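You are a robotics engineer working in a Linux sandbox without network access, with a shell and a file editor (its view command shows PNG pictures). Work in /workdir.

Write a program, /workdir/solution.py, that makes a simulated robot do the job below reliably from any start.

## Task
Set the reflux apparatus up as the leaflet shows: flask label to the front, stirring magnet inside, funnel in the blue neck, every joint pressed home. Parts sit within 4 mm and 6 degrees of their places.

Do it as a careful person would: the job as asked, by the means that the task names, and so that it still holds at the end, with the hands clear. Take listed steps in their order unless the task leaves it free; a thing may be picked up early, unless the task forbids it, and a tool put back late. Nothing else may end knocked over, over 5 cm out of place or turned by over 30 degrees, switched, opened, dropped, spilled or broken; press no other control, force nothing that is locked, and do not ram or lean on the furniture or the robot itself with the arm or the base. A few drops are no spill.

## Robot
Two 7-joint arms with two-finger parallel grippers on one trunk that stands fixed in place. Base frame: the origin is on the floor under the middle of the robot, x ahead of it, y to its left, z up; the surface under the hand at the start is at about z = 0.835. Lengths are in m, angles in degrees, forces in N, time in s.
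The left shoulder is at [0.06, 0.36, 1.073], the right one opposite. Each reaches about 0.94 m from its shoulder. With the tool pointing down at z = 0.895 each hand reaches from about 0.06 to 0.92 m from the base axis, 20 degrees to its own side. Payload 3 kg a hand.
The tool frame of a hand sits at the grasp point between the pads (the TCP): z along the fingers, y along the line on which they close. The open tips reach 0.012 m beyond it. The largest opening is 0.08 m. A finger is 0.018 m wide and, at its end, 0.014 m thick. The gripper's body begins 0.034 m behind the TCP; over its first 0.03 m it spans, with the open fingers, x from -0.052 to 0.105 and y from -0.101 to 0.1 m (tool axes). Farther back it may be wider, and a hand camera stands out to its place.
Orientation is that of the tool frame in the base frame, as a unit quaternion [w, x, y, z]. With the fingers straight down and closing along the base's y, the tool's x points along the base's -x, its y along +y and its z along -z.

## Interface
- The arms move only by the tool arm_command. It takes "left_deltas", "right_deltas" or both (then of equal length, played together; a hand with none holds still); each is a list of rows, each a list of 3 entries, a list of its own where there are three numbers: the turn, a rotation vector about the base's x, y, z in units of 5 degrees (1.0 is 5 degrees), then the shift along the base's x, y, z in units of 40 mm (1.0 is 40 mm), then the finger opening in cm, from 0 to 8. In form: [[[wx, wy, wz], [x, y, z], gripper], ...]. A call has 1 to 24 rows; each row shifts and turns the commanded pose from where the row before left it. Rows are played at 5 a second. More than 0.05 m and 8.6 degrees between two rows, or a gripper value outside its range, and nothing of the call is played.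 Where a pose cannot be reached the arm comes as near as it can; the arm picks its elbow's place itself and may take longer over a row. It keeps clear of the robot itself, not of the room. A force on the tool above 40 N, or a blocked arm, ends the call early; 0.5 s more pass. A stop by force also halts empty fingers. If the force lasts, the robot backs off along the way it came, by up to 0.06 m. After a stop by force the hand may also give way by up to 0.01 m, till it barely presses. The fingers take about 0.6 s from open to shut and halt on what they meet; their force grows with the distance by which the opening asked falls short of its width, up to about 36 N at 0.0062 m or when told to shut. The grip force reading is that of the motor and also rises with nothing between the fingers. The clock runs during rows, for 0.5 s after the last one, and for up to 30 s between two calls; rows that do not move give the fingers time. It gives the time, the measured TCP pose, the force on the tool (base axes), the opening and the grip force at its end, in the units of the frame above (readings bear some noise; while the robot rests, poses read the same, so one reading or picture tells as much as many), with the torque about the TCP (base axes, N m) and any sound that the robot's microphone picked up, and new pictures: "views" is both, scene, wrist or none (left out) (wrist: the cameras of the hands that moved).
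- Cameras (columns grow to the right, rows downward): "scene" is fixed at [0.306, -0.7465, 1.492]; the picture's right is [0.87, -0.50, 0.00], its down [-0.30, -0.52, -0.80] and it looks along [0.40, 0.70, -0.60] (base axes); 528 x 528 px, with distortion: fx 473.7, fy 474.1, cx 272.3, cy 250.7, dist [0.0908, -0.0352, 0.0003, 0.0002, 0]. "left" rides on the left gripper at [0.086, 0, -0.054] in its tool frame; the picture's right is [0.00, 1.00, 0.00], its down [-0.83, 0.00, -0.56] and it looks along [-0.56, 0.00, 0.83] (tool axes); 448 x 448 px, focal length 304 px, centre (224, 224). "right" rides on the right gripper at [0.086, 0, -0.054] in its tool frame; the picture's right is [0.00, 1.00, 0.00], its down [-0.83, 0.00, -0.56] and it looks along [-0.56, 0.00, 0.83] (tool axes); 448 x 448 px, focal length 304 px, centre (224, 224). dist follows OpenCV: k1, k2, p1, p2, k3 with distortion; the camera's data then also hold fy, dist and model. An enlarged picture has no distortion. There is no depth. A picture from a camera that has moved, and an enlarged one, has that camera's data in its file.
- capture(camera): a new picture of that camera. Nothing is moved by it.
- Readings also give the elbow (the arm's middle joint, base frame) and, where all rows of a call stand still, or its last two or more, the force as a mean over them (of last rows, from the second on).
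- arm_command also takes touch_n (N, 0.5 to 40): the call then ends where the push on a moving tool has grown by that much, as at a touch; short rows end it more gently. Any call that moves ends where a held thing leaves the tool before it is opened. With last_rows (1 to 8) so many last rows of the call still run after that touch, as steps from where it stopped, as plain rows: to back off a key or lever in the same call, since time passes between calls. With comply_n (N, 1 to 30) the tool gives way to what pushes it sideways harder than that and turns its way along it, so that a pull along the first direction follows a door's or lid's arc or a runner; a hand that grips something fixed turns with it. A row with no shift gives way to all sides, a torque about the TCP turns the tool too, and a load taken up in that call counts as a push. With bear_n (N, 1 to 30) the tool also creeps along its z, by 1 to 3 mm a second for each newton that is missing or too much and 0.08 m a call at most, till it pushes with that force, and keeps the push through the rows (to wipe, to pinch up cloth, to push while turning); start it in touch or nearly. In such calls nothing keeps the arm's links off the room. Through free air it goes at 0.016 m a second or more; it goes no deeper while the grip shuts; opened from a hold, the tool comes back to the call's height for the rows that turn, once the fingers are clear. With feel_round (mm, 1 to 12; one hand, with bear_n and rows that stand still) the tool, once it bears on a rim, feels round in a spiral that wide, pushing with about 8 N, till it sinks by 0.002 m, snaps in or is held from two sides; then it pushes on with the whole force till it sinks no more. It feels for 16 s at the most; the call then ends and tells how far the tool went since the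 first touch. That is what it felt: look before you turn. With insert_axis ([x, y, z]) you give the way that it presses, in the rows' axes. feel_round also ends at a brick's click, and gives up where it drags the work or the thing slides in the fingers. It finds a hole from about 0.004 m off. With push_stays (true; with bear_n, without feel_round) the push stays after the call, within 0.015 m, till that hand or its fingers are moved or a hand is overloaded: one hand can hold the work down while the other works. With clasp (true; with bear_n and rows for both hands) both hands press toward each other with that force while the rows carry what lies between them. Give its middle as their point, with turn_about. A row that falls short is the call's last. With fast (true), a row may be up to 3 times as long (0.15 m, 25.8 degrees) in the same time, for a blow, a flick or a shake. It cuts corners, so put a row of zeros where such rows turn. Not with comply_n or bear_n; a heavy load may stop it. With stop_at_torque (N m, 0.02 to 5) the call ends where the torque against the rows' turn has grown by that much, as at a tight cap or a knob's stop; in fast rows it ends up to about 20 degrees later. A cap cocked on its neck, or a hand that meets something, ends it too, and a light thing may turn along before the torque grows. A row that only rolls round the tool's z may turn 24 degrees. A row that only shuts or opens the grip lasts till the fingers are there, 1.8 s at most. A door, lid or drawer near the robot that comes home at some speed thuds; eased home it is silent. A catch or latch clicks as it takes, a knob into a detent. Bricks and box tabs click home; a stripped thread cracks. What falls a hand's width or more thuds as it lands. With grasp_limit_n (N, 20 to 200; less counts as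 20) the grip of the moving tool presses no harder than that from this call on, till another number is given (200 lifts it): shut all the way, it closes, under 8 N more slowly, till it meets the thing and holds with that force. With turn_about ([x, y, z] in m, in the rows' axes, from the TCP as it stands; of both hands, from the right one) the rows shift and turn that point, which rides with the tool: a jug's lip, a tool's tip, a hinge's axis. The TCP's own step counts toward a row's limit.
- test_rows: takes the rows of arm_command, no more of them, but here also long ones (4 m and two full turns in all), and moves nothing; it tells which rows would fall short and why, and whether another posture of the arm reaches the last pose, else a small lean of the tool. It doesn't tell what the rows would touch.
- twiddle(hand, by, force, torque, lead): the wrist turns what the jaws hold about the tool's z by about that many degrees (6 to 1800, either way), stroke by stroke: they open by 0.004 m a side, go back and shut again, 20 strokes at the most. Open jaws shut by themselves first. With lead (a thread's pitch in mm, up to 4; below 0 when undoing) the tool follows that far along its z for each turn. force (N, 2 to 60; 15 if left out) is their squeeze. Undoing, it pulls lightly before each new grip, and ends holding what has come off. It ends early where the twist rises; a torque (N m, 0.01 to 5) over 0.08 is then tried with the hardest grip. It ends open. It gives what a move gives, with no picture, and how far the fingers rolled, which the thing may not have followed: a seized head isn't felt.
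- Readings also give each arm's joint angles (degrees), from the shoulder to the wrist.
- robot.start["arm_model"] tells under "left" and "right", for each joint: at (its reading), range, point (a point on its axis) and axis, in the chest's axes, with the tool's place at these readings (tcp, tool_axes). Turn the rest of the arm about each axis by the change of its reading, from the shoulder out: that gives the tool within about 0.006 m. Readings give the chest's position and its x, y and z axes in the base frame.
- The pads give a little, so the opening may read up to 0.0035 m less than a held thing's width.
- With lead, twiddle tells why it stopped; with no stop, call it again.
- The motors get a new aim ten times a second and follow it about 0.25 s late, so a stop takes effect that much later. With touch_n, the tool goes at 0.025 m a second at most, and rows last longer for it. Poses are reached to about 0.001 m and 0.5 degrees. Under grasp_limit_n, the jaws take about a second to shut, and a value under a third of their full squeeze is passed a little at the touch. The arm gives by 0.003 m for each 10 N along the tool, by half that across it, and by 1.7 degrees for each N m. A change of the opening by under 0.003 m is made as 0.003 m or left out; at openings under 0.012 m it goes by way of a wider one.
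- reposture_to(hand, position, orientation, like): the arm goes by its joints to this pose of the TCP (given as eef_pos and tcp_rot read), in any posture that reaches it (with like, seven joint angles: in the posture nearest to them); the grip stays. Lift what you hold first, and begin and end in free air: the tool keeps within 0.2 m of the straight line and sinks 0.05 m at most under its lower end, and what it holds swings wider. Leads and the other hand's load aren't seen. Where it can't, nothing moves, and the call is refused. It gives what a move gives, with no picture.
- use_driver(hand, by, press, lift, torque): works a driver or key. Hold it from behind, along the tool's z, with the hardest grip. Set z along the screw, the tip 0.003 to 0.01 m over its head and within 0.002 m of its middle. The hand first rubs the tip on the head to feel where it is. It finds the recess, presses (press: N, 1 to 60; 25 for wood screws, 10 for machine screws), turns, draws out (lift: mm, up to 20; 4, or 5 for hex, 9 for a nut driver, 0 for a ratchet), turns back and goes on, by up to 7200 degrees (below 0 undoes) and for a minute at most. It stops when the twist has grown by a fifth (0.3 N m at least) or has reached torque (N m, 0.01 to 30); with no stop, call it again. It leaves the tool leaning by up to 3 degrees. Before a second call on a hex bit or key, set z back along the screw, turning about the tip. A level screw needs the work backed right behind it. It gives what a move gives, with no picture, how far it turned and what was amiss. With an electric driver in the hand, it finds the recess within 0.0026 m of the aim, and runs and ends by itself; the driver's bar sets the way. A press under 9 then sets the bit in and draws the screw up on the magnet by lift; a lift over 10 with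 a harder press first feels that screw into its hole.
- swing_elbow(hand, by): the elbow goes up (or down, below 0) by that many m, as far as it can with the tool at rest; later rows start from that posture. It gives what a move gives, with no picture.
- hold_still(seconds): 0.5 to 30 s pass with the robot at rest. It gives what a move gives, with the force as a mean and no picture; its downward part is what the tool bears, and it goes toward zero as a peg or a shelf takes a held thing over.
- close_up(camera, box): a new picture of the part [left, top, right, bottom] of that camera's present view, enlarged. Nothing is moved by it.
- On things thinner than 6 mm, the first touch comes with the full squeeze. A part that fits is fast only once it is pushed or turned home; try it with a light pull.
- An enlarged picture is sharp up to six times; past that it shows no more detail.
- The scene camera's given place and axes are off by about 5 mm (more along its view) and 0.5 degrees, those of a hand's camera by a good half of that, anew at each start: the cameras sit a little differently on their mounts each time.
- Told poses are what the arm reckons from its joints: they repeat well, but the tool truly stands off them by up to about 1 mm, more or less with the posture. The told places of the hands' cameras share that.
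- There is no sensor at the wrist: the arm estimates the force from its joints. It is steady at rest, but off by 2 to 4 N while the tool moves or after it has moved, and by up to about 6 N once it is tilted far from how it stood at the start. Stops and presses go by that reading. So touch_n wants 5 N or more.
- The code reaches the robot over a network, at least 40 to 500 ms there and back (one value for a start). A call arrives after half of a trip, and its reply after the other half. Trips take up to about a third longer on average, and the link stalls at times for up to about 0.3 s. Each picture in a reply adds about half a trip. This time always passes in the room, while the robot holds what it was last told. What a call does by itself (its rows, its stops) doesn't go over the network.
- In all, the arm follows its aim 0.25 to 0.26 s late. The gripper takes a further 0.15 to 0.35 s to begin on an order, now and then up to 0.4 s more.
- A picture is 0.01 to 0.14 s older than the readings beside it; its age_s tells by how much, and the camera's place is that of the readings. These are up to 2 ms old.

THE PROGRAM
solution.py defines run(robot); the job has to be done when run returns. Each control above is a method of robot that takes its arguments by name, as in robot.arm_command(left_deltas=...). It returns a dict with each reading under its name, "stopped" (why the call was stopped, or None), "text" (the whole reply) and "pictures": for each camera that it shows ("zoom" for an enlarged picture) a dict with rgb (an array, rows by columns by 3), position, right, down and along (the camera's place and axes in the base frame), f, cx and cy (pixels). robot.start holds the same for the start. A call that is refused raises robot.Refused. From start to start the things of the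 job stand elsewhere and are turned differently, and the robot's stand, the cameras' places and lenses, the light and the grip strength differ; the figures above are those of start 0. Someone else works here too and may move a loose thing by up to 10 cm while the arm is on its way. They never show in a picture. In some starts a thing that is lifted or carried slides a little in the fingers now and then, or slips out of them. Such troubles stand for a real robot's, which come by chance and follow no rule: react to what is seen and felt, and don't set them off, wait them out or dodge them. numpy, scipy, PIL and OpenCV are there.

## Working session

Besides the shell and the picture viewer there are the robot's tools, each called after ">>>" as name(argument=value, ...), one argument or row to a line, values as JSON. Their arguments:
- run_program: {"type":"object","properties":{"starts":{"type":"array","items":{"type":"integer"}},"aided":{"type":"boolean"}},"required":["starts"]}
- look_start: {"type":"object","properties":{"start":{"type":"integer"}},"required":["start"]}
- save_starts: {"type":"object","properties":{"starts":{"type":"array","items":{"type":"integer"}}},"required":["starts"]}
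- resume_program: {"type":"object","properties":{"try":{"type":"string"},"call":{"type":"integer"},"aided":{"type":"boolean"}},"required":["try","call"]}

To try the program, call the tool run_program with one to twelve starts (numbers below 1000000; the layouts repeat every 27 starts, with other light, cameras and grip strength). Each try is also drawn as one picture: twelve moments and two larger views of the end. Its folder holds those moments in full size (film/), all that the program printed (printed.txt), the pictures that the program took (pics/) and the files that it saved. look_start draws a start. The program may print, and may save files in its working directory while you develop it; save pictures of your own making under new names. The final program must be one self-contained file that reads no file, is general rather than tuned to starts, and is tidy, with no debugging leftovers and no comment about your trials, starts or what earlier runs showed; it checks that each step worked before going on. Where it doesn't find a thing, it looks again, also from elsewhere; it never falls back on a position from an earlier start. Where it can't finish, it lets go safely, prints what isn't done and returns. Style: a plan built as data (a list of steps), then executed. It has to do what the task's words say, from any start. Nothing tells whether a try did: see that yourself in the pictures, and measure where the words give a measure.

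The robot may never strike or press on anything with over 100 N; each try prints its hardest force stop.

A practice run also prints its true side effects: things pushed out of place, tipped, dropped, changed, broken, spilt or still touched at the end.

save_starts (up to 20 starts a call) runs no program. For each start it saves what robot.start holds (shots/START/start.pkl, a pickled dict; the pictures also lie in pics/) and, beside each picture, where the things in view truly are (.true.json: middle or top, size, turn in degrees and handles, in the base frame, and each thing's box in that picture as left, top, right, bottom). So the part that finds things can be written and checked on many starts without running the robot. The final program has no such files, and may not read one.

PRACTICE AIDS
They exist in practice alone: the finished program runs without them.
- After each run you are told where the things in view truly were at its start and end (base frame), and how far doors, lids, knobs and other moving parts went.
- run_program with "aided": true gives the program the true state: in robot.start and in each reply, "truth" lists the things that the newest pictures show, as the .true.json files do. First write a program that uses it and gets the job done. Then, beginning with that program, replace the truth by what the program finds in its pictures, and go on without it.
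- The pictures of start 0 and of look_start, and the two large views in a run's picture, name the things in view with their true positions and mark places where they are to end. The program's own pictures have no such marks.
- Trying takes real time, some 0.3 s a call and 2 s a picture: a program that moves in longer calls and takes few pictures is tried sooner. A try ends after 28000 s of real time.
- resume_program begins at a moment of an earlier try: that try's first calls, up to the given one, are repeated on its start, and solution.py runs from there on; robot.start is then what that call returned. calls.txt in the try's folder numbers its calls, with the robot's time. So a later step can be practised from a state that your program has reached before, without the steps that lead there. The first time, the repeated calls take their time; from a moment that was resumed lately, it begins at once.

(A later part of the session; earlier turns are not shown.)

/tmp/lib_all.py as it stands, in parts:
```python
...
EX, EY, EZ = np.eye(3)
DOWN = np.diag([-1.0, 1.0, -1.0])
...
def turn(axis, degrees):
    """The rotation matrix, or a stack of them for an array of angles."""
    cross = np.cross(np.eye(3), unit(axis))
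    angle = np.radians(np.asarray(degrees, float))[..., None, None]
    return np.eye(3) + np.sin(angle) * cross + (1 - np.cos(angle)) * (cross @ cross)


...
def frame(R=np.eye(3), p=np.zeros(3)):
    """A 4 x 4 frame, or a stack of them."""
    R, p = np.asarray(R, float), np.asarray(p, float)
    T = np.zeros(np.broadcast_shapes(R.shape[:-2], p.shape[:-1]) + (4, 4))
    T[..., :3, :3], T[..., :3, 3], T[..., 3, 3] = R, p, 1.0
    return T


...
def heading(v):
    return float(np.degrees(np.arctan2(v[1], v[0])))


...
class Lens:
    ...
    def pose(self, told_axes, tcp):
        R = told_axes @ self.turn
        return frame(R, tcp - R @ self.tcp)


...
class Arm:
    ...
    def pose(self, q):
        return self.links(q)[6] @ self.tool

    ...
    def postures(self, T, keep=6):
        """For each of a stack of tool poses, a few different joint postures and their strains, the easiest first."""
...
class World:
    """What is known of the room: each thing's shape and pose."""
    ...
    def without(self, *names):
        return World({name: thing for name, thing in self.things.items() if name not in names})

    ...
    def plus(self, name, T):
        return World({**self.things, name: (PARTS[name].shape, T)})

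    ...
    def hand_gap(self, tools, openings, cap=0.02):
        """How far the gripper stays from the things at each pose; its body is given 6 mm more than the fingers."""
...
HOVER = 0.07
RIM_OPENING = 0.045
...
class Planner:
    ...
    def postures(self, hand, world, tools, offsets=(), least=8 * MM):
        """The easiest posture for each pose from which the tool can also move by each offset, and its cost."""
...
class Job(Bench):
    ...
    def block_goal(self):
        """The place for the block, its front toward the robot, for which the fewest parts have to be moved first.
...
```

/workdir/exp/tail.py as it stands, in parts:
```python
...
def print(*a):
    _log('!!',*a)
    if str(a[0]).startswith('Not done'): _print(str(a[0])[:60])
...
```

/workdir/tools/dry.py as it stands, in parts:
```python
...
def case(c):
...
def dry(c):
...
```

```bash
cd /workdir; cat src/b_parts.py src/f_world.py src/e_arm.py
```

```text
# ---------------------------------------------------------------- the parts, the room and the hands

class Part:
    """A part of the apparatus. Its z axis points up and its x axis to the front when it is in place.

    host, seat: the part that takes it and its origin there; dip: how far it goes in;
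    period: the turn after which it looks the same (0 for round); lying: the tilts of its axis on the counter;
    grips: (point, radius) of the round places to take it by; spare: more such places, good only for moving it;
    anchors: (material, points) to search from; pointer: a point just over what shows the part's turn.
    """

    def __init__(self, shape, host=None, seat=(0, 0, 0), dip=21, period=0, lying=(90,), grips=(), spare=(), anchors=(),
                 pointer=None):
        self.shape, self.host, self.period, self.lying = shape, host, period, lying
        self.pointer = pointer and np.multiply(pointer, MM)
        self.seat, self.dip = frame(p=np.multiply(seat, MM)), dip * MM
        self.grips, self.spare = ([(np.multiply(point, MM), radius * MM) for point, radius in places]
                                  for places in (grips, spare))
        self.anchors = [(material, np.reshape(points, (-1, 3)) * MM) for material, points in anchors]


def on_axis(radius, *heights):
    return [((0, 0, z), radius) for z in heights]


def small_cone(material):
    return 0, 21, 5.8, 7.0, material


def with_socket(shape, top, base=(0, 0)):
    return shape.ring((*base, top), 7.3, GLASS, WHITE)


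def block_shape():
    shape = Shape().lathe([(0, 34.5, 68, 68, NOTHING), (34.5, 35.5, 68, 68, WHITE)]).ring((0, 0, 35.5), 50.2, GREY, WHITE)
    shape.lathe([(0, 36, 11.2, 11.2, NOTHING), (36, 37, 11.2, 11.2, WHITE)], (57.9, 52.2, 0))
    for angle in (45, 135, 225, 315):
        shape.box((52, -6.5, 35), (54, 6.5, 58), NOTHING, turn(EZ, angle))
    return shape.bore([(7, 18, 29, 41.4), (18, 28, 41.4, 47.5), (28, 36, 47.5, 50.3), (36, 80, 50.3, 50.3)])


def flask_shape():
    arc = np.radians(np.linspace(-56.8, 73, 12))
    z, r = 43.5 + 52 * np.sin(arc), 52 * np.cos(arc)
    shape = Shape().lathe([(z[k], z[k + 1], r[k], r[k + 1], GLASS) for k in range(11)])
    shape.lathe([(93, 106, 15, 15, GLASS), (106, 135.5, 15, 15, WHITE)]).ring((0, 0, 135.5), 13.0, GLASS, WHITE)
    for y, band in ((-38, BLUE), (38, RED)):
        shape.lathe([(70, 98.5, 9.9, 9.9, GLASS), (98.5, 105.7, 9.9, 9.9, WHITE), (105.7, 119.7, 10.1, 10.1, band),
                     (119.7, 122.7, 9.9, 9.9, WHITE)], (0, y, 0))
        with_socket(shape, 122.7, (0, y))
    return shape


def funnel_shape():
    shape = Shape().lathe([small_cone(WHITE), (21, 24, 9.3, 9.3, GLASS), (24, 28, 9.3, 5, GLASS), (28, 49, 5, 5, GLASS),
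                           (49, 62, 5, 15, GLASS), (62, 107, 15, 15, GLASS), (107, 115, 15, 10, GLASS),
                           (115, 139, 10, 10, WHITE)])
    shape.lathe([(-12, 12, 4.5, 4.5, WHITE)], (0, 0, 38.5), EX)
    return with_socket(shape.box((12, -10, 36.2), (20, 10, 40.8), BLUE), 139)


def condenser_shape():
    shape = Shape().lathe([(0, 26.5, 10.4, 11.75, WHITE), (26.5, 29, 14.3, 14.3, GLASS), (29, 34, 14.3, 8.7, GLASS),
                           (34, 40, 8.7, 8.7, GLASS), (40, 48, 8.7, 14.9, GLASS), (48, 135, 14.9, 14.9, GLASS),
                           (135, 143, 14.9, 10, GLASS), (143, 167, 10, 10, WHITE)])
    for z in (58.6, 124.5):
        shape.lathe([(14, 32.7, 3.7, 3.7, WHITE)], (0, 0, z), -EX)
    return with_socket(shape, 167)


def stopper_shape():
    shape = Shape().lathe([small_cone(BLUE)])
    for angle in (22.5, 67.5, 112.5, 157.5):
        shape.box((-11.1, -4.6, 21), (11.1, 4.6, 35), BLUE, turn(EZ, angle))
    return shape


def thermometer_shape():
    shape = Shape().lathe([(0, 3, 1.3, 3, RED), (3, 7.5, 3, 3.1, RED), (7.5, 171.5, 3.2, 3.2, YELLOW),
                           (171.5, 173, 3.2, 1.5, GLASS)])
    for angle in (30, 90, 150):
        shape.box((-6, -3.46, 128), (6, 3.46, 139.5), YELLOW, turn(EZ, angle))
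    return shape


def sleeve_shape():
    shape = Shape().lathe([(0, 18.4, 10.2, 10.2, RED)])
    return shape.ring((0, 0, 16.3), 3.5, BLACK, RED).ring((0, 0, 0), 6.9, BLACK, RED, -EZ)


def drying_tube_shape():
    return with_socket(Shape().lathe([
        (0, 20.5, 5.8, 7, WHITE), (20.5, 23.5, 9.5, 9.5, GLASS), (23.5, 27, 9.5, 5, GLASS), (27, 33.5, 5, 12, GLASS),
        (33.5, 61, 11.8, 11.8, ORANGE), (61, 67, 12, 10, GLASS), (67, 91, 10.1, 10.1, WHITE)]), 91)


def bung_shape():
    return Shape().lathe([small_cone(GREEN), (21, 34, 10.5, 10.5, GREEN), (34, 35, 10.5, 9.5, GREEN), (35, 43, 3, 3, WHITE)])


def adaptor_shape():
    shape = Shape().lathe([small_cone(WHITE), (21, 39, 10.3, 10.3, WHITE), (39, 47, 6.6, 6.6, WHITE)])
    return shape.ring((0, 0, 47), 3.6, GLASS, WHITE)


def dial_shape():
    shape = Shape().lathe([(0, 3, 0.5, 2, STEEL), (3, 80, 2, 2, STEEL), (80, 83, 3, 16, STEEL), (83, 94, 16, 16, STEEL)])
    return shape.ring((0, 0, 94), 14.5, WHITE, STEEL)


def magnet_shape():
    return Shape().lathe([(-9.4, -7.2, 3, 5.2, WHITE), (-7.2, 7.2, 5.2, 5.2, WHITE), (7.2, 9.4, 5.2, 3, WHITE)])


def along(*heights):
    return np.outer(heights, EZ)


# In the order of the search: what is easiest to tell comes first.
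PARTS = {
    "block": Part(block_shape(), period=360),
    "flask": Part(flask_shape(), "block", (0, 0, 8), 36, 360, (92,),
                  grips=on_axis(15, 124, 130) + [((0, y, 112), 10) for y in (-38, 38)],
                  anchors=[(RED, (0, 38, 113)), (BLUE, (0, -38, 113))]),
    "drying tube": Part(drying_tube_shape(), "condenser", (0, 0, 146),
                        grips=on_axis(12, 48) + on_axis(10, 81), spare=on_axis(6.4, 9), anchors=[(ORANGE, along(47))]),
    "thermometer": Part(thermometer_shape(), "sleeve", (0, 0, -109.6), 128, 60, (92,),
                        grips=on_axis(3.2, 153, 161), spare=on_axis(3.2, 45, 75, 105),
                        anchors=[(YELLOW, along(*range(44, 170, 10)))]),
    "bung": Part(bung_shape(), "drying tube", (0, 0, 70), lying=(77, 90),
                 grips=on_axis(10.5, 28, 31.5, 35), spare=on_axis(6.4, 9), anchors=[(GREEN, along(26))]),
    "stopper": Part(stopper_shape(), "funnel", (0, 0, 118), period=45, lying=(73, 90),
                    grips=on_axis(11.6, 28, 31.5, 35), spare=on_axis(6.4, 9), anchors=[(BLUE, along(26))]),
    "sleeve": Part(sleeve_shape(), "adaptor", (0, 0, 39), 8, grips=on_axis(10.2, 10, 13.5), anchors=[(RED, along(9))]),
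    "condenser": Part(condenser_shape(), "flask", (0, 0, 109), 26.5, 360,
                      grips=on_axis(14.9, 77, 92, 107) + on_axis(10, 157), spare=on_axis(11.1, 13),
                      anchors=[(GLASS, along(*range(10, 160, 12)))], pointer=(-27, 0, 63)),
    "funnel": Part(funnel_shape(), "flask", (0, -38, 101.3), period=360,
                   grips=on_axis(15, 75, 95) + on_axis(10, 129), spare=on_axis(6.4, 9),
                   anchors=[(GLASS, along(*range(58, 135, 10))), (BLUE, (16, 0, 38.5))], pointer=(16, 0, 42)),
    "adaptor": Part(adaptor_shape(), "flask", (0, 38, 101.3),
                    grips=on_axis(10.3, 31.5, 35), spare=on_axis(6.4, 9), anchors=[(WHITE, along(20, 29))]),
    "dial": Part(dial_shape(), "block", (57.9, 52.2, 4), 33, lying=(92,),
                 grips=on_axis(16, 88.5, 91), spare=on_axis(2, 14, 32, 50, 68), anchors=[(STEEL, along(*range(16, 92, 8)))]),
    "magnet": Part(magnet_shape(), "flask", (0, 0, 148), 0, grips=on_axis(5, 0), anchors=[(WHITE, along(0))]),
}

# The room's frame has its origin on the counter under the middle of the long rack.
RACKS = (((0, 0), (22, 130), 28), ((110, 0), (30, 120), 33), ((110, 590), (70, 22), 50))
RACK_HOLES = ([(0, y, 7.2, 28) for y in (-100, -50, 0, 50, 100)]
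              + [(110, -80, 7.2, 33), (110, 0, 12, 33), (110, 80, 7.2, 33), (151, 591, 3.6, 50), (70, 591, 2.4, 50)])
COUNTER_FRONT, COUNTER_END = -87 * MM, -206 * MM


def racks_shape():
    shape = Shape()
    for (x, y), (a, b), height in RACKS:
        shape.box((x - a, y - b, 0), (x + a, y + b, height), NOTHING)
        shape.border(np.array([(x - a, y - b, height), (x + a, y - b, height), (x + a, y + b, height),
                               (x - a, y + b, height)], float), GREY, NOTHING)
    for x, y, radius, height in RACK_HOLES:
        shape.bore([(3, height + 20, radius, radius)], (x, y, 0))
    return shape


def leaflet_shape():
    lean = turn(EY, 35)
    shape = Shape().box((0, -210, 0), (4, 210, 322), NOTHING, lean, (-95, 0, 3))
    corners = np.array([(0, -210, 0), (0, 210, 0), (0, 210, 322), (0, -210, 322)]) @ lean.T + (-95, 0, 3)
    return shape.border(corners, WHITE, NOTHING, -lean[:, 0])


FURNITURE = {
    "counter": Shape().box((COUNTER_FRONT / MM, COUNTER_END / MM, -835), (600, 1500, 0), NOTHING),
    "racks": racks_shape(),
    "balance": Shape().box((50, 745, 0), (360, 1045, 170), NOTHING),
    "shelf": Shape().box((235, -260, 470), (600, 1500, 560), NOTHING).box((560, -600, 0), (700, 1500, 900), NOTHING),
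}
LEAFLET = leaflet_shape()

MOUNT = frame(axes_from([-0.5626, 0, 0.8267], EY), [0.086, 0, -0.054])
PAD, TIP = 3 * MM, 12 * MM
PALM = [((-21, -101, -50), (21, 101, -34)), ((-26, -101, -70), (26, 101, -50)), ((-32, -101, -104), (32, 101, -70)),
        ((-52, -18, -84), (-20, 18, -47)), ((28, -8, -108), (72, 8, -76)), ((-26, -92, -155), (26, 92, -112))]
CAMERA_BOX = ((73, -14, -86), (113, 14, -49))
FINGER = [((-8.7, 0, -6), (8.7, 14.4, 11)), ((-6, 0, 11), (6, 14, 12)), ((-10, 0, -34), (10, 14.4, -6)),
          ((-10.5, 14.4, -34), (10.5, 26.5, -21))]
FINGER_LINES = [((8.5, 9.45, -4), (8.5, 9.45, 8), EX, -EY, BLACK, GREY),
                ((-7.5, 8.04, -5.65), (7.5, 8.04, -5.65), (0.5, 0, -1), EZ, BLACK, GREY),
                ((8.5, 14.25, -4), (8.5, 14.25, 8), EX, -EY, GREY, NOTHING),
                ((8.5, 0, 9.85), (8.5, 8, 9.85), EX, -EZ, BLACK, NOTHING)]


@functools.cache
def hand_shape(opening_mm, body=True):
    """The gripper in its tool frame, or its fingers alone."""
    shape = Shape()
    for (low, high), side in itertools.product(FINGER, (1, -1)):
        shape.box(np.add(low, (0, opening_mm / 2, 0)) * (1, side, 1),
                  np.add(high, (0, opening_mm / 2, 0)) * (1, side, 1), NOTHING)
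    for side in (1, -1):
        shape.box((-10, 0, -19), (10, -10 * side, 0), NOTHING, turn(EX, 35 * side), (0, side * (opening_mm / 2 + 15.7), -5.5))
    if body:
        for low, high in [*PALM, CAMERA_BOX]:
            shape.box(low, high, NOTHING)
        shape.lathe([(-240, -104, 46, 46, NOTHING)])
    return shape


# ---------------------------------------------------------------- the world and collisions

def clusters(points, count):
    """Points in groups of equal size, each led by its most central one, and the groups' radii."""
    groups = [points]
    while len(groups) < count:
        groups = [half for group in groups
                  for half in np.array_split(group[np.argsort(group[:, np.ptp(group, axis=0).argmax()])], 2)]
    groups = [group[np.argsort(np.linalg.norm(group - group.mean(0), axis=1))] for group in groups]
    groups = np.array([np.resize(group, (len(groups[0]), 3)) for group in groups])
    return groups, np.linalg.norm(groups - groups[:, :1], axis=2).max(1)


def hand_clusters():
    """Points on the shut fingers and on the rest of the gripper: groups, radii, margins and how they open."""
    finger, whole = hand_shape(2, False).skin(0.007), hand_shape(0).skin(0.014)
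    finger, reach = clusters(finger[finger[:, 1] > 0] - EY * MM, 8)
    body, radii = clusters(whole[whole[:, 2] < -33.5 * MM], 32)
    size = max(finger.shape[1], body.shape[1])
    groups = np.array([np.resize(group, (size, 3)) for group in [*finger, *(finger * (1, -1, 1)), *body]])
    return groups, np.r_[reach, reach, radii], np.repeat([0, 0, 6 * MM], [8, 8, 32]), np.repeat([0.5, -0.5, 0], [8, 8, 32])


HAND_POINTS, HAND_RADII, HAND_MARGINS, HAND_SPREAD = hand_clusters()


class Balls:
    """A shape made of balls, in the base frame."""

    def __init__(self, centres, radii):
        self.centres, self.radii = centres, radii
        self.bounds = (centres - radii[:, None]).min(0), (centres + radii[:, None]).max(0)
        self.middle, self.extent = np.mean(self.bounds, 0), np.linalg.norm(self.bounds[1] - self.bounds[0]) / 2

    def distance(self, points):
        squares = dot(points, points)[:, None] - 2 * points @ self.centres.T + dot(self.centres, self.centres)
        return (np.sqrt(np.maximum(squares, 0)) - self.radii).min(1)

    def cast(self, origin, rays):
        along = rays @ (self.centres - origin).T
        inside = self.radii ** 2 - dot(self.centres - origin, self.centres - origin) + along ** 2
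        return np.where((inside > 0) & (along > 0), along - np.sqrt(abs(inside)), 9.0).min(1), None


class World:
    """What is known of the room: each thing's shape and pose."""

    def __init__(self, things=()):
        self.things = dict(things)

    def put(self, name, T):
        self.things[name] = (PARTS[name].shape, T)

    def pose(self, name):
        return self.things[name][1]

    def without(self, *names):
        return World({name: thing for name, thing in self.things.items() if name not in names})

    def only(self, *names):
        return World({name: self.things[name] for name in names})

    def plus(self, name, T):
        return World({**self.things, name: (PARTS[name].shape, T)})

    def joined(self, things):
        return World({**self.things, **things})

    def clearance(self, points, radii=0.0, cap=0.03):
        """The least gap between the things and each set of balls; the last axis but one runs over a set."""
        flat = points.reshape(-1, 3)
        radii = np.broadcast_to(radii, points.shape[:-1]).ravel()
        gap = np.full(len(flat), cap)
        if len(flat) == 0:
            return np.zeros(points.shape[:-2])
        columns, reach = np.ascontiguousarray(flat.T), radii.max() + cap
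        for shape, T in self.things.values():
            middle, half = apply(T, shape.middle), abs(T[:3, :3]) @ (shape.bounds[1] - shape.middle) + reach
            near = np.flatnonzero(abs(columns[2] - middle[2]) < half[2])
            for k in (1, 0):
                near = near[abs(columns[k, near] - middle[k]) < half[k]]
            if len(near):
                gap[near] = np.minimum(gap[near], shape.distance(apply(inverse(T), flat[near])) - radii[near])
        return gap.reshape(points.shape[:-1]).min(-1)

    def misfit(self, name, T):
        """How far a pose is from resting on something: 0 if it just touches, 0.1 for each 4 mm afloat or sunk."""
        gap = self.without(name).clearance(apply(T, PARTS[name].shape.skin(0.005)))
        return max(abs(float(gap)) - 2 * MM, 0) * 25

    def hand_gap(self, tools, openings, cap=0.02):
        """How far the gripper stays from the things at each pose; its body is given 6 mm more than the fingers."""
        spread = (np.broadcast_to(openings, len(tools))[:, None] * HAND_SPREAD)[..., None] * EY
        heads = apply(tools, HAND_POINTS[:, 0] + spread)[:, :, None]
        rough = self.clearance(heads, (HAND_RADII + HAND_MARGINS)[:, None], cap)
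        gap = np.minimum((rough + HAND_RADII + (rough >= cap)).min(1, initial=cap), cap)
        n, k = np.nonzero((rough < gap[:, None]) & (gap[:, None] > -5 * MM))
        np.minimum.at(gap, n, self.clearance(apply(tools[n], HAND_POINTS[k] + spread[n, k, None]), HAND_MARGINS[k, None], cap))
        return gap


# ---------------------------------------------------------------- kinematics

class Arm:
    """Forward and inverse kinematics of one arm, from the model that the robot tells."""

    def __init__(self, start, hand):
        model, self.hand = start["arm_model"][hand], hand
        chest = frame(np.transpose(start["chest axes"]), start["chest position"])
        self.low, self.high = np.transpose(model["range"])
        self.points, self.axes = apply(chest, model["point"]), unit(model["axis"]) @ chest[:3, :3].T
        self.tool = chest @ frame(axes_from(model["tool_axes"][2], np.array(model["tool_axes"][0])), model["tcp"])
        links = self.links(-np.array(model["at"]))
        self.points = np.array([apply(link, point) for link, point in zip(links, self.points)])
        self.axes = np.array([link[:3, :3] @ axis for link, axis in zip(links, self.axes)])
        self.tool = links[6] @ self.tool
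        self.shoulder, self.elbow, self.wrist = self.points[[0, 3, 4]]
        self.low[3] = 34.0

    def links(self, q):
        """How each link has moved from where it is with all joints at zero."""
        links, T = [], np.eye(4)
        for k in range(7):
            R = turn(self.axes[k], q[..., k])
            T = T @ frame(R, self.points[k] - R @ self.points[k])
            links.append(T)
        return links

    def pose(self, q):
        return self.links(q)[6] @ self.tool

    def balls(self, q):
        """Centres and radii of balls that cover the upper arm, the forearm and the wrist."""
        links = self.links(q)
        up, side = unit(self.wrist - self.shoulder), self.axes[5]
        out = np.cross(up, side)
        groups = [(2, [self.shoulder + up * 0.14, self.shoulder + up * 0.25, self.elbow], [0.085, 0.085, 0.095]),
                  (4, [self.wrist - up * 0.28, self.wrist - up * 0.19], [0.075, 0.08]),
                  (4, [self.wrist - up * d + side * s for d in (0.1, 0.0) for s in (-0.06, 0.06)], [0.06] * 4),
                  (5, [self.wrist, self.wrist + out * 0.085 + up * 0.03, self.wrist + out * 0.088 - up * 0.035],
                   [0.06, 0.06, 0.052])]
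        return (np.concatenate([apply(links[k], centres) for k, centres, _ in groups], -2),
                np.concatenate([radii for _, _, radii in groups]))

    def postures(self, T, keep=6):
        """For each of a stack of tool poses, a few different joint postures and their strains, the easiest first."""
        up, normal = unit(self.wrist - self.shoulder), self.axes[3]
        upper, fore = self.elbow - self.shoulder, self.wrist - self.elbow
        a, b = np.linalg.norm(upper), np.linalg.norm(fore)
        q7 = np.arange(self.low[6] + 6, self.high[6] - 5, 5.0)
        back = inverse(self.pose(np.outer(q7, np.eye(7)[6])))
        reach = apply(T, apply(back, self.wrist)) - self.shoulder
        pin = (back[:, :3, :3] @ self.axes[5]) @ np.swapaxes(T[:, :3, :3], 1, 2)
        span, way = np.linalg.norm(reach, axis=-1), unit(reach)
        with np.errstate(all="ignore"):
            at_shoulder = np.arccos((a * a + span * span - b * b) / (2 * a * span))
            at_wrist = np.arccos((b * b + span * span - a * a) / (2 * b * span))
            upper_lean = at_shoulder + np.radians(angle_between(upper, up))
            fore_lean = -at_wrist - np.radians(angle_between(fore, up))
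            first = unit(pin - dot(pin, way)[..., None] * way)
            cos = -dot(pin, way) / (np.tan(fore_lean) * dot(pin, first))
            sin = np.sqrt(1 - cos * cos)
        crest = np.stack([cos[..., None] * first + sign * sin[..., None] * np.cross(way, first) for sign in (1, -1)], 2)
        level = unit(np.cross(EZ, way))[:, :, None] * SIDE[self.hand]
        swivel = np.degrees(np.arctan2(dot(crest, level), crest[..., 2] / np.hypot(way[..., :1], way[..., 1:2])))
        n, k, branch = np.nonzero((swivel > -50) & (swivel < 120))
        crest, swivel, way, pin = crest[n, k, branch], swivel[n, k, branch], way[n, k], pin[n, k]
        arm, forearm = (np.cos(lean[n, k])[:, None] * way + np.sin(lean[n, k])[:, None] * crest
                        for lean in (upper_lean, fore_lean))
        hinge, sense = np.cross(crest, way), self.axes @ up
        q1 = angle_about(self.axes[0], np.cross(normal, up), arm)
        q1 = np.where(abs(q1) > 110, wrap(q1 + 180), q1)
        axle = turn(self.axes[0], q1) @ normal
        q = np.stack([q1, angle_about(axle, up, arm), angle_about(sense[2] * arm, axle, hinge),
                      angle_about(hinge, arm, forearm), angle_about(sense[4] * forearm, hinge, pin),
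                      angle_about(pin, forearm, T[n, :3, 2]), q7[k]], -1)
        strain = self.strain(q) + 0.4 * ((swivel - 10) / 80) ** 2 + 0.15 * (q[:, 2] / 100) ** 2
        family = np.clip((swivel + 50) // 34, 0, 4).astype(int) * 2 + (abs(q[:, 4]) > 90)
        order = np.argsort(-strain)
        best, strains = np.zeros((len(T), 10, 7)), np.full((len(T), 10), np.inf)
        best[n[order], family[order]], strains[n[order], family[order]] = q[order], strain[order]
        order = np.argsort(strains, 1)[:, :keep]
        return np.take_along_axis(best, order[..., None], 1), np.take_along_axis(strains, order, 1)

    def strain(self, q):
        """How awkward postures are: 0 at ease, about 1 near a joint's end, infinite past it."""
        margin = np.minimum(q - self.low, self.high - q)
        strain = (np.maximum(1 - margin / [30, 20, 30, 22, 30, 25, 25], 0) ** 2).sum(-1)
        return np.where((margin > 4).all(-1), strain, np.inf)

    def jacobian(self, q, point):
        """The tool's pose, and how each joint shifts a point of the tool (first three rows) and turns it."""
        links = self.links(q)
        T = links[6] @ self.tool
        axes = np.stack([link[..., :3, :3] @ axis for link, axis in zip(links, self.axes)], -2)
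        centres = np.stack([apply(link, centre) for link, centre in zip(links, self.points)], -2)
        return T, np.swapaxes(np.concatenate([np.cross(axes, apply(T, point)[..., None, :] - centres), axes], -1), -1, -2)

    def nudge(self, q, point, goals):
        """Postures near the given ones that bring a point of the tool to the goals, whichever way the tool turns."""
        weights = np.array([1.0, 1.0, 1.0, 1.0, 0.15, 0.15, 0.05])
        for _ in range(5):
            T, J = self.jacobian(q, point)
            q = np.clip(q + least_step(J[..., :3, :], goals - apply(T, point), weights, 1e-3), self.low + 4, self.high - 4)
        return q

    def follow(self, q, goals):
        """The postures to which a short straight move of the tool leads, and their strains."""
        for _ in range(4):
            T, J = self.jacobian(q, np.zeros(3))
            error = np.concatenate([goals[..., :3, 3] - T[..., :3, 3],
                                    0.5 * np.cross(T[..., :3, :3], goals[..., :3, :3], axis=-2).sum(-1)], -1)
            q = q + least_step(J, error, np.ones(7), 2e-4)
        return q, np.where(abs(error).max(-1) < 0.004, self.strain(q), np.inf)


def least_step(J, error, weights, damping):
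    """The least joint step (degrees) that removes an error."""
    across = np.swapaxes(J, -1, -2)
    pull = np.linalg.solve((J * weights) @ across + damping * np.eye(J.shape[-2]), error[..., None])
    return np.degrees(weights * (across @ pull)[..., 0])
```

```bash
cd /workdir; cat tools/dry.py; cat exp/tail.py; cat /tmp/t.py 2>/dev/null | head -40
```

```text
# dry.py [-q] CASE... : kinematic dry run. CASE = gN (ground truth 0-11), rN (random), or runs/…/ck.pkl
__name__='x'
exec(open('/workdir/tools/det.py').read())
import traceback
FAST='-f' in sys.argv
def hd(h): return '%s%.0f/%.1f%s'%(h.hand[0],angle_between(h.tool[:3,2],-EZ),h.cost,'S' if h.key and h.key[0] else '')
class _R:
    class Refused(Exception): pass
    start=pickle.load(open('/workdir/shots/0/start.pkl','rb'))
OUT=[]
def say(*a): OUT.append(' '.join(map(str,a)))
class FakeRig(Rig):
    fake=0.02
    def setq(self,hand,q):
        T=self.arms[hand].pose(q);self.readings[hand+'_joint angles']=q;self.readings[hand+'_eef_pos']=T[:3,3];self.readings[hand+'_tcp_rot']=np.roll(Rotation.from_matrix(T[:3,:3]).as_quat(),1)
    def move(self,hand,goal,step=.02,rest=0,gently=0,**k):
        a=self.aim[hand];d,an=separation(a,goal);q=self.joints(hand);bad=False
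        for s in np.linspace(0,1,2+int(d/.04+an/15))[1:]:
            q,st=self.arms[hand].follow(q,blend(a,goal,s));bad|=not np.isfinite(st)
        if bad: say('!limit')
        self.setq(hand,q);self.aim[hand]=goal;return {'stopped':None}
    def grip(self,hand,opening,**k):
        self.jaws[hand]=float(np.clip(opening,0,OPEN));self.readings[hand+'_grip_width']=self.fake if k else self.jaws[hand];return self.width(hand)
    def travel(self,hand,path,goal): self.setq(hand,path[-1]);self.aim[hand]=self.tool(hand)
    def look(self,*a,**k): return None
class Dry(Job):
    def confirm(self,*a,**k): return []
    def fit_held(self,v): return 1
    def find_lost(self): self.lost=set()
    def observe(self,name,stations,mouth):
        for tool,q in stations: self.barred.append(q);self.go(OTHER[self.held.hand],tool,q);self.barred.pop()
        self.seen=True;return True
    def line_up(self,name):
        if FAST: 
            ways=self.ways_to(seat_in(self.world,name),PARTS[name].dip+GATE)
            if ways: self.go(self.held.hand,shifted(ways[0].tool,ways[0].rise*EZ),ways[0].q);say('>'+hd(ways[0]));return ways[0]
        self.seen=False;h=super().line_up(name);say('>'+hd(h)+('' if self.seen else ' !BLIND'));return h
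    def take(self,name,hold): self.rig.fake=hold.width-2*MM;say('take',name[:4],hd(hold));super().take(name,hold)
    def put_down(self,*a): say('put');super().put_down(*a)
    def nudge(self,name,s): say('nudge',name[:4],'%.1f'%s.worth,'%.0fmm%.0fd'%tuple(np.multiply(separation(s.tools[0],s.tools[-1]),(1e3,1))));super().nudge(name,s)
    def drag(self,name,s):
        self.rig.fake=.02
        if s: say('drag%s%.0f'%(s.hand[0],angle_between(s.tools[0][:3,2],-EZ)),'%.0fmm%.0fd'%tuple(np.multiply(separation(s.tools[0],s.tools[-1]),(1e3,1))))
        super().drag(name,s)
    def insert(self,hold): self.rig.move(hold.hand,hold.tool);self.rig.snaps+=self.held.name not in UNLOCKED;return np.zeros(3)
def _ti(self,*a): Exception.__init__(self,*a);say('!'+type(self).__name__,str(self)[:44])
Trouble.__init__=_ti
def random_world(seed):
    rng=np.random.default_rng(seed);room=np.array([.625+rng.choice([-.05,0,0,.05]),-.29-rng.choice([0,0,.05,.1,.15,.2]),TABLE])
    W=World({n:(sh,frame(p=room)) for n,sh in FURNITURE.items()})
    W.things['leaflet']=(LEAFLET,frame(turn(EZ,rng.uniform(-7,7)),room+(rng.uniform(.34,.41),rng.uniform(.04,.18),0)))
    small=(-.06,.24,-.12,.38)
    box={'block':(-.016,.32,.23,.49),'flask':(.015,.12,.4,.52),'dial':(-.04,.28,.2,.69),'funnel':(-.05,.15,-.04,.2),'condenser':(-.06,.23,-.12,.36)}
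    W.put('thermometer',frame(p=room+(.151,.591,.003)))
    for n in ('block','flask','sleeve','magnet','funnel','condenser','dial','drying tube','adaptor','stopper','bung'):
        P=PARTS[n];x0,x1,y0,y1=box.get(n,small);stand=rng.random()
        if n in('stopper','bung','adaptor') and rng.random()<.15: x1=.3
        for _ in range(999):
            R=turn(EZ,rng.uniform(0,360));xy=np.array([rng.uniform(x0,x1),rng.uniform(y0,y1)]);z=0
            if n=='block' and rng.random()<.7: xy=np.array([rng.uniform(0,.19),rng.uniform(.23,.32)])
            if n=='block' or (n=='flask' and stand<.3): pass
            elif n=='sleeve' and stand<.9: xy=np.array([rng.uniform(-.013,.013),rng.uniform(-.09,-.01)]);z=.028
            elif n=='magnet':
                R=R@turn(EY,90);xy=np.array([0,-.099]) if stand<.65 else np.array([rng.uniform(-.011,.011),rng.uniform(-.12,.035)]);z=.028
                if stand<.65: R=turn(EY,90)
            elif n=='funnel' and stand<.4: W.put(n,frame(turn(EZ,180),room+(.11,.08,.0125)));break
            elif n=='condenser' and stand<.12: pass
            else: R=R@turn(EY,P.lying[0])@turn(EZ,rng.uniform(0,360) if n=='flask' else rng.choice([90,-90])+180*(n=='x'))
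            T=frame(R,room+(*xy,0)-(R@(P.shape.middle*EZ))*(1,1,0));sk=apply(T,P.shape.skin(.004));T=shifted(T,(TABLE+z-sk[:,2].min())*EZ);sk=apply(T,P.shape.skin(.004))
            if W.without('counter',*['racks']*(z>0)).clearance(sk)>.001 and on_counter(W,apply(T,P.shape.middle),.02): W.put(n,T);break
        else: return random_world(seed+10000)
    return W
def case(c):
    j=Dry(_R());j.rig.__class__=FakeRig;k=1
    for h in HANDS:
        q,s=j.rig.arms[h].postures(PARK[h][None],1);j.rig.setq(h,q[0,0]);j.rig.aim[h]=PARK[h]
    if c[0]=='g':
        W,G=gtworld(int(c[1:]))
        for n,T in G.items(): W.put(n,T)
    elif c[0]=='r' and c[1].isdigit(): W=random_world(int(c[1:]))
    else:
        d=pickle.load(open(glob.glob('/workdir/runs/'+c)[0],'rb'));k=d['k'];j.tower=d['tower'];j.rig.snaps=sum(n not in UNLOCKED for n in j.tower)
        W=World({n:(PARTS[n].shape if n in PARTS else FURNITURE.get(n,LEAFLET),T) for n,T in d['poses'].items()})
    j.world=W;return j,k
def dry(c):
    j,k=case(c);del OUT[:];t0=time.time();res='OK'
    for step in PLAN[k:]:
        say('|');last=len(OUT)
        pickle.dump(dict(k=PLAN.index(step),tower=j.tower,poses={n:T for n,(s,T) in j.world.things.items()}),open('/workdir/runs/dry/%s_%d.pkl'%(c.replace('/','_'),PLAN.index(step)),'wb'))
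        try: tr=j.attempt(step._replace(tries=min(step.tries,3)))
        except Exception: tr=True;say(traceback.format_exc()[-900:])
        if tr: res='FAIL at %s'%step.part;break
        if len(OUT)==last+2 and not any('!' in o for o in OUT[last:]): OUT[last:]=[OUT[last][5:]+OUT[last+1]]
    print(c,res,'%.0fs'%(time.time()-t0),' '.join(OUT),flush=True)
os.makedirs('/workdir/runs/dry',exist_ok=True)
if sys.argv[0].endswith('dry.py'):
    for c in sys.argv[1:]:
        if c[0]!='-': dry(c)
import os,time,pickle,traceback
np.set_printoptions(precision=2,suppress=True,linewidth=220)
_S={'calls':0,'job':None,'pic':0,'t0':time.time()}
_LOG=open('log.txt','w');_print=print
def _log(*a):
    j=_S['job'];_print('[%d %.0fs c%.0f]'%(_S['calls'],j.rig.readings['time'] if j else 0,time.process_time()),*a,flush=True,file=_LOG)
def print(*a):
    _log('!!',*a)
    if str(a[0]).startswith('Not done'): _print(str(a[0])[:60])
def _mm(v): return (np.asarray(v)*1e3).round(1)
def _d(A,B): d,a=separation(A,B);return '%.1fmm %.1fd'%(d*1e3,a)
def _overlay(tag,views,shape,T,others=()):
    ims=[]
    for view in views[:4]:
        im=view.rgb.copy();d=np.linalg.norm(apply(T,shape.middle)-view.eye)
        for q in visible_edges(shape,T,view,max(6*d/view.f,0.0003),others)[1]: cv2.circle(im,(int((q[0]-.5)*16),int((q[1]-.5)*16)),14,(255,0,255),-1,cv2.LINE_AA,4)
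        ims.append(im)
    os.makedirs('ov',exist_ok=True);cv2.imwrite('ov/%04d_%s.jpg'%(_S['calls'],tag.replace(' ','_')),np.hstack(ims)[...,::-1])
def _wrap(cls,name,after=None,before=None):
    f=getattr(cls,name) if cls else globals()[name]
    def g(*a,**k):
        st=before(*a,**k) if before else None
        r=f(*a,**k)
        if after: after(r,st,*a,**k)
        return r
    if cls: setattr(cls,name,g)
    else: globals()[name]=g
def _call(r,st,rig,control,**k):
    _S['calls']+=1
    if r.get('stopped'): _log('  STOP',control,r['stopped'][:18]+r['stopped'][40:].replace('on the tool changed by as much as was asked','TOUCH').split('; the comma')[0][:90],{h:r[h+'_ft_force'] for h in HANDS if h+'_deltas' in k and h+'_ft_force' in r})
    if r.get('heard'): _log('  HEARD',r['heard'])
_wrap(Rig,'call',_call)
_REC=open('rec.pkl','wb')
def _mv(r,st,rig,h,*a,**k):
    if not r['stopped']: pickle.dump((_S['calls'],h,rig.aim[h],rig.tool(h),rig.joints(h),rig.force(h),np.array(rig.readings[h+'_moment']),k.get('rest',0)),_REC);_REC.flush()
_wrap(Rig,'move',_mv)
def _refit(r,st,name,T,views,world,shift):
    _log('  refit',name,'q%.2f'%r.quality,_d(T@frame(p=PARTS[name].shape.middle),r.pose@frame(p=PARTS[name].shape.middle)),_err(name,r.pose));_overlay('refit_'+name+'_%.2f'%r.quality,views,PARTS[name].shape,r.pose)
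_wrap(None,'refit',_refit)
def _fup(r,st,name,T,views,others,shift):
    if len(views)>1: _log('  host',name,'q%.2f'%r.quality,np.array(r.by_view),_mm(r.pose[:3,3]-T[:3,3]),'%.1fd'%separation(T,r.pose)[1]);_overlay('host_'+name,views,PARTS[name].shape,r.pose,others)
_wrap(None,'fit_upright',_fup)
def _fh(r,st,j,views):
    T=j.held_pose();_log('  held',j.held.name,'q%.2f'%r,'tip',_mm(T[:3,3]-st[:3,3]),'%.1fd'%separation(T,st)[1],'w%.1f'%(j.rig.width(j.held.hand)*1e3),_err(j.held.name,T));_overlay('held_'+j.held.name,views,PARTS[j.held.name].shape,T)
_wrap(Bench,'fit_held',_fh,lambda j,*a:j.held_pose())
def _part(r,st,S,name='block',region=None):
    T=r[0].pose;_log('  search',name,len(S.views),'q%.2f m%.2f'%(r[0].quality,r[1]),_mm(apply(T,PARTS[name].shape.middle)),T[:3,2],'%.0f'%heading(T[:3,0]),_err(name,T))
_wrap(Search,'part',_part);_wrap(Search,'block',_part)
def _sv(j,names,views,*a):
    pickle.dump(dict(names=names,args=a,poses={n:T for n,(s,T) in j.world.things.items()},tower=j.tower,views=[(v.rgb,v.pose,v.f,v.centre,v.tcp,v.told_axes) for v in views]),open('search_%d.pkl'%_S['calls'],'wb'))
_wrap(Bench,'search',None,_sv)
def _hd(h): return '%s tilt%.0f cost%.2f key%s open%.0f'%(h.hand,angle_between(h.tool[:3,2],-EZ),h.cost,h.key,h.opening*1e3)
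_wrap(Job,'take',None,lambda j,n,h:_log(' take',n,_hd(h)))
_wrap(Job,'put_down',None,lambda j,spot=None,*a:_log(' put_down',j.held.name,spot is not None and _mm(spot[:3,3])))
_wrap(Job,'nudge',None,lambda j,n,s:_log(' nudge',n,s.hand,'%.2f'%s.worth,len(s.tools),_d(s.tools[0],s.tools[-1])))
_wrap(Job,'drag',None,lambda j,n,s:s and _log(' drag',s.hand,'%.2f'%s.worth,_d(s.tools[0],s.tools[-1])))
_wrap(Job,'block_goal',lambda r,st,j:_log(' goal',_mm(r[0][:3,3]),r[2]))
_wrap(Job,'line_up',lambda r,st,j,n:_log(' lined',_hd(r)))
def _state(j,hand):
    if not j.held: return ''
    try: s=j.seat_for_held();T=j.held_pose()
    except KeyError: return ''
    return 'tip-seat %s %.1fd'%(_mm(T[:3,3]-s[:3,3]),separation(T,s)[1])
_wrap(Job,'press',lambda r,st,j,h,idle,n:_log('  pressed snaps %d pops %d'%(j.rig.snaps,j.rig.pops),_state(j,h)))
_wrap(Job,'insert',lambda r,st,j,h:_log('  inserted',_state(j,h.hand)))
_wrap(Rig,'sink',lambda r,st,rig,h,*a:_log('  sunk',_state(_S['job'],h),'w%.1f'%(rig.width(h)*1e3)))
def _tinit(self,*a):
    Exception.__init__(self,*a);_log('!!',type(self).__name__,str(self)[:150])
Trouble.__init__=_tinit
for _n in ('take','nudge','put_down','line_up','drag','make_room'): _wrap(Job,_n,None,lambda j,*a:_save(j,_S.get('k',0),'sub'))
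def _dump(tag,j,views,**k):
    os.makedirs('dump',exist_ok=True)
    pickle.dump(dict(k,poses={n:T for n,(s,T) in j.world.things.items()},held=j.held and tuple(j.held),tools={h:j.rig.tool(h) for h in HANDS},widths={h:j.rig.width(h) for h in HANDS},truth=j.rig.readings.get('truth'),
        views=[(v.rgb,v.pose,v.f,v.centre,v.tcp,v.told_axes) for v in views]),open('dump/%04d_%s.pkl'%(_S['calls'],tag.replace(' ','_')),'wb'))
_wrap(Bench,'fit_held',None,lambda j,views:_dump('held_'+j.held.name,j,views))
_NAME={'block':'heating block','magnet':'stirring magnet','dial':'dial thermometer','flask':'three-neck flask','adaptor':'thermometer adaptor','sleeve':'rubber sleeve','thermometer':'stem thermometer','funnel':'dropping funnel','stopper':'funnel stopper','condenser':'coil condenser','drying tube':'drying tube','bung':'vented bung'}
def _err(name,T):
    t=[t for t in _S['job'].rig.readings.get('truth') or [] if t['name']==_NAME[name]]
    return 'err%s'%_mm(apply(T,PARTS[name].shape.middle*EZ if name=='flask' else PARTS[name].shape.middle)-t[0]['centre']).round().astype(int)+(' yaw%+.0f'%wrap(heading(T[:3,0])+90-t[0]['yaw']) if PARTS[name].period==360 and t[0]['tilt']<25 else '') if t else ''
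_wrap(Rig,'give_way',lambda r,st,rig,h,idle,drop,**k:_log('   gw %.1f'%(drop*1e3),_state(_S['job'],h) or _mm(rig.tool(h)[:3,3]),'dF',(rig.force(h)-idle).round(1),'F',rig.force(h).round(1),'M',np.array(rig.readings[h+'_moment']),'w%.1f'%(rig.width(h)*1e3)))
_wrap(Rig,'feel',lambda r,st,rig,h:_log('  felt',_state(_S['job'],h)))
_wrap(Job,'press_again',lambda r,st,j,n:n in j.tower and _log(' press_again',n,r))
def _save(j,k,tag='ck'):
    pickle.dump(dict(k=k,calls=_S['calls'],poses={n:T for n,(s,T) in j.world.things.items()},tower=j.tower,lost=j.lost,held=j.held and tuple(j.held),
        lenses={h:(l.turn,l.tcp) for h,l in j.rig.lenses.items()},aim=j.rig.aim,locked=j.rig.snaps-j.rig.pops,site=j.site,source=j.source and tuple(j.source),jaws=j.rig.jaws,readings={a:b for a,b in j.rig.readings.items() if a!='pictures'}),open('%s_%d.pkl'%(tag,_S['calls']),'wb'))
def _attempt(j,step):
    _S['job']=j;_log('STEP',step.text);_S['k']=[s.text for s in _PLAN].index(step.text);_save(j,_S['k'])
_wrap(Job,'attempt',None,_attempt)
_PLAN=list(PLAN);_run=run
def run(robot):
    global Job,PLAN
    if 'arm_model' not in robot.start or robot.start['time']>0:
        c=pickle.load(open(open('/workdir/resume.txt').read().strip(),'rb'));robot.start={**c['readings'],**robot.start};J=Job
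        def Job(robot):
            j=J(robot);j.tower,j.lost,j.held=c['tower'],c['lost'],c['held'] and Held(*c['held']);j.rig.aim,j.rig.jaws=c['aim'],c['jaws'];j.rig.snaps=c.get('locked',sum(n not in UNLOCKED for n in j.tower));j.site=c.get('site');j.source=c.get('source') and Hold(*c['source'])
            j.rig.lenses={h:Lens(*l) for h,l in c['lenses'].items()}
            j.world=World({n:(PARTS[n].shape if n in PARTS else FURNITURE.get(n,LEAFLET),T) for n,T in c['poses'].items()});return j
        PLAN=PLAN[c['k']:];_S['calls']=c['calls']
    try: _run(robot)
    except Exception: _log('CRASH',traceback.format_exc()[-1500:]);_print('CRASH')
    _save(_S['job'],len(_PLAN));_log('END real %.0fs'%(time.time()-_S['t0']))
exec(open('/workdir/tools/dry.py').read())
j,k=case('034_start4/sub_145.pkl');T=j.world.pose('block');site=j.block_goal()[0]
for i in range(3):
    t0=time.time();s=j.planner.haul(j.world.pose('block'),site,j.world)
    if s is None: print(None);break
    print(s.hand,s.worth,angle_between(s.tools[0][:3,2],-EZ),s.tools[0][:3,3],s.tools[0][:3,1],separation(s.tools[0],s.tools[-1]),s.q,time.time()-t0)
    j.world.put('block',s.tools[-1]@inverse(s.tools[0])@j.world.pose('block'))
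    if separation(j.world.pose('block'),site)[0]<.01: break
```

```bash
cd /workdir; cat > /tmp/t.py <<'E'
exec(open('/workdir/tools/dry.py').read())
j,k=case('034_start4/sub_145.pkl');start=j.world.pose('block');site=j.block_goal()[0]
print(start[:3,3],heading(start[:3,0]),site[:3,3])
for n in j.world.things: print(n,j.world.pose(n)[:3,3].round(3),j.world.pose(n)[:3,2].round(2))
others=j.world.without('block');P=j.planner
for lean in (15,22,28,35,42):
  for ang in (150,165,180,195,210):
    out=[]
    for flip in (90,-90):
      for z in (0.033,0.037):
        tool=frame(turn(EZ,ang),start[:3,3])@frame(turn(EZ,flip)@DOWN,(0.056,0,z))
        tool=frame(turn(EZ,ang-180)@turn(EY,-lean)@turn(EZ,180-ang)@tool[:3,:3],tool[:3,3])
        g1=World().plus('block',start).hand_gap(tool[None],RIM_OPENING)[0]
        g2=others.hand_gap(tool[None],RIM_OPENING)[0]
        q,c=P.postures('left',others,tool[None],[-HOVER*tool[:3,2]])
        out.append('%5.1f %5.1f %4.2f'%(g1*1e3,g2*1e3,c[0]))
    print(lean,ang,tool[:3,2].round(2),' | '.join(out))
E
OMP_NUM_THREADS=1 python3 -W ignore /tmp/t.py
```

```text
[0.945 0.099 0.833] -177.50499666037203 [ 0.755 -0.031  0.835]
counter [ 0.625 -0.391  0.835] [-0.  0.  1.]
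racks [ 0.625 -0.391  0.835] [-0.  0.  1.]
balance [ 0.625 -0.391  0.835] [-0.  0.  1.]
shelf [ 0.625 -0.391  0.835] [-0.  0.  1.]
leaflet [ 1.021 -0.293  0.833] [-0.  0.  1.]
block [0.945 0.099 0.833] [-0. -0.  1.]
drying tube [ 0.667 -0.396  0.846] [-0.05  1.   -0.  ]
thermometer [0.775 0.2   0.839] [0.01 0.01 1.  ]
bung [ 0.65  -0.087  0.84 ] [-0.88 -0.41  0.23]
stopper [ 0.659 -0.193  0.84 ] [-0.93  0.2   0.3 ]
sleeve [ 0.629 -0.483  0.862] [-0.  0.  1.]
funnel [ 0.735 -0.31   0.848] [-0. -0.  1.]
adaptor [ 0.795 -0.292  0.844] [-0.41 -0.91  0.01]
dial [0.86  0.294 0.853] [-0.9  -0.44 -0.04]
magnet [ 0.616 -0.377  0.868] [ 0.98 -0.2  -0.  ]
flask [0.679 0.072 0.887] [-0.51  0.86 -0.03]
condenser [ 0.663 -0.159  0.85 ] [ 0.87 -0.5  -0.01]
15 150 [ 0.22 -0.13 -0.97]   4.8  -7.9  inf |   6.6  -6.1  inf |   4.8  -7.9  inf |   6.6  -6.1  inf
15 165 [ 0.25 -0.07 -0.97]   6.2   5.5  inf |   6.6   7.6  inf |   6.2   5.5  inf |   6.6   7.6  inf
15 180 [ 0.26  0.   -0.97]   6.6  11.4  inf |   6.6  15.4  inf |   6.6  11.4  inf |   6.6  15.4  inf
15 195 [ 0.25  0.07 -0.97]   6.6  11.4  inf |   6.6  15.4  inf |   6.6  11.4  inf |   6.6  15.4  inf
15 210 [ 0.22  0.13 -0.97]  -0.9  11.4  inf |  -0.9  15.4  inf |  -0.9  11.4  inf |  -0.9  15.4  inf
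22 150 [ 0.32 -0.19 -0.93]   4.4 -11.3  inf |   4.4 -10.9  inf |   4.4  -5.6  inf |   4.4 -10.9  inf
22 165 [ 0.36 -0.1  -0.93]   4.4   3.0  inf |   4.4   3.9  inf |   4.4   3.0  inf |   4.4   3.9  inf
22 180 [ 0.37  0.   -0.93]   4.4   7.7  inf |   4.4  11.7  inf |   4.4   7.7  inf |   4.4  11.7  inf
22 195 [ 0.36  0.1  -0.93]   4.4   7.6  inf |   4.4  11.6  inf |   4.4   7.6  inf |   4.4  11.6  inf
22 210 [ 0.32  0.19 -0.93]  -1.0   7.6  inf |  -1.0  11.6  inf |  -1.0   7.6  inf |  -1.0  11.6  inf
28 150 [ 0.41 -0.23 -0.88]   2.2 -14.0  inf |   2.2 -13.8  inf |   2.2  -9.1  inf |   2.2  -9.1  inf
28 165 [ 0.45 -0.12 -0.88]   2.2  -4.4  inf |   2.2  -4.1  inf |   2.2  -4.4  inf |   2.2  -4.1  inf
28 180 [ 0.47  0.   -0.88]   2.2   4.7  inf |   2.2   8.7  inf |   2.2   4.7  inf |   2.2   8.7  inf
28 195 [ 0.45  0.12 -0.88]   2.2   4.7  inf |   2.2   8.7  inf |   2.2   4.7  inf |   2.2   8.7  inf
28 210 [ 0.41  0.23 -0.88]  -1.1   4.7  inf |  -1.1   8.7  inf |  -1.1   4.7  inf |  -1.1   8.7  inf
35 150 [ 0.5  -0.29 -0.82]  -0.5 -17.2  inf |  -0.5 -17.2  inf |  -0.5  -9.0  inf |  -0.5  -9.0  inf
35 165 [ 0.55 -0.15 -0.82]  -0.5  -6.3  inf |  -0.5  -6.3  inf |  -0.5  -6.3  inf |  -0.5  -6.3  inf
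35 180 [ 0.57  0.   -0.82]  -0.5  -3.6  inf |  -0.5   0.4  inf |  -0.5  -3.6  inf |  -0.5   0.4  inf
35 195 [ 0.55  0.15 -0.82]  -0.5  -3.7  inf |  -0.5   0.3  inf |  -0.5  -3.7  inf |  -0.5   0.3  inf
35 210 [ 0.5   0.29 -0.82]  -1.3  -3.7  inf |  -1.3   0.3  inf |  -1.3  -3.7  inf |  -1.3   0.3  inf
42 150 [ 0.58 -0.33 -0.74]  -3.3 -16.5  inf |  -3.3 -16.5  inf |  -3.3  -7.3  inf |  -3.3  -7.3  inf
42 165 [ 0.65 -0.17 -0.74]  -3.3 -15.8  inf |  -3.3 -11.8  inf |  -3.3 -15.8  inf |  -3.3 -11.8  inf
42 180 [ 0.67  0.   -0.74]  -3.3 -15.8  inf |  -3.3 -11.8  inf |  -3.3 -15.8  inf |  -3.3 -11.8  inf
42 195 [ 0.65  0.17 -0.74]  -3.3 -15.9  inf |  -3.3 -11.9  inf |  -3.3 -15.9  inf |  -3.3 -11.9  inf
42 210 [ 0.58  0.33 -0.74]  -3.3 -16.0  inf |  -3.3 -12.0  inf |  -3.3 -16.0  inf |  -3.3 -12.0  inf
```

```bash
cd /workdir; ls runs/034_start4 | head -30; ls runs/034_start4/film | head -20
```

```text
calls.txt
ck_0.pkl
ck_150.pkl
ck_78.pkl
dump
film
film.png
log.txt
ov
pics
printed.txt
rec.pkl
search_39.pkl
search_55.pkl
search_78.pkl
solution.py
sub_113.pkl
sub_133.pkl
sub_145.pkl
sub_78.pkl
sub_98.pkl
00_0s.png
01_19s.png
02_32s.png
03_49s.png
04_94s.png
05_115s.png
06_128s.png
07_176s.png
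08_208s.png
09_247s.png
10_275s.png
11_333s.png
```

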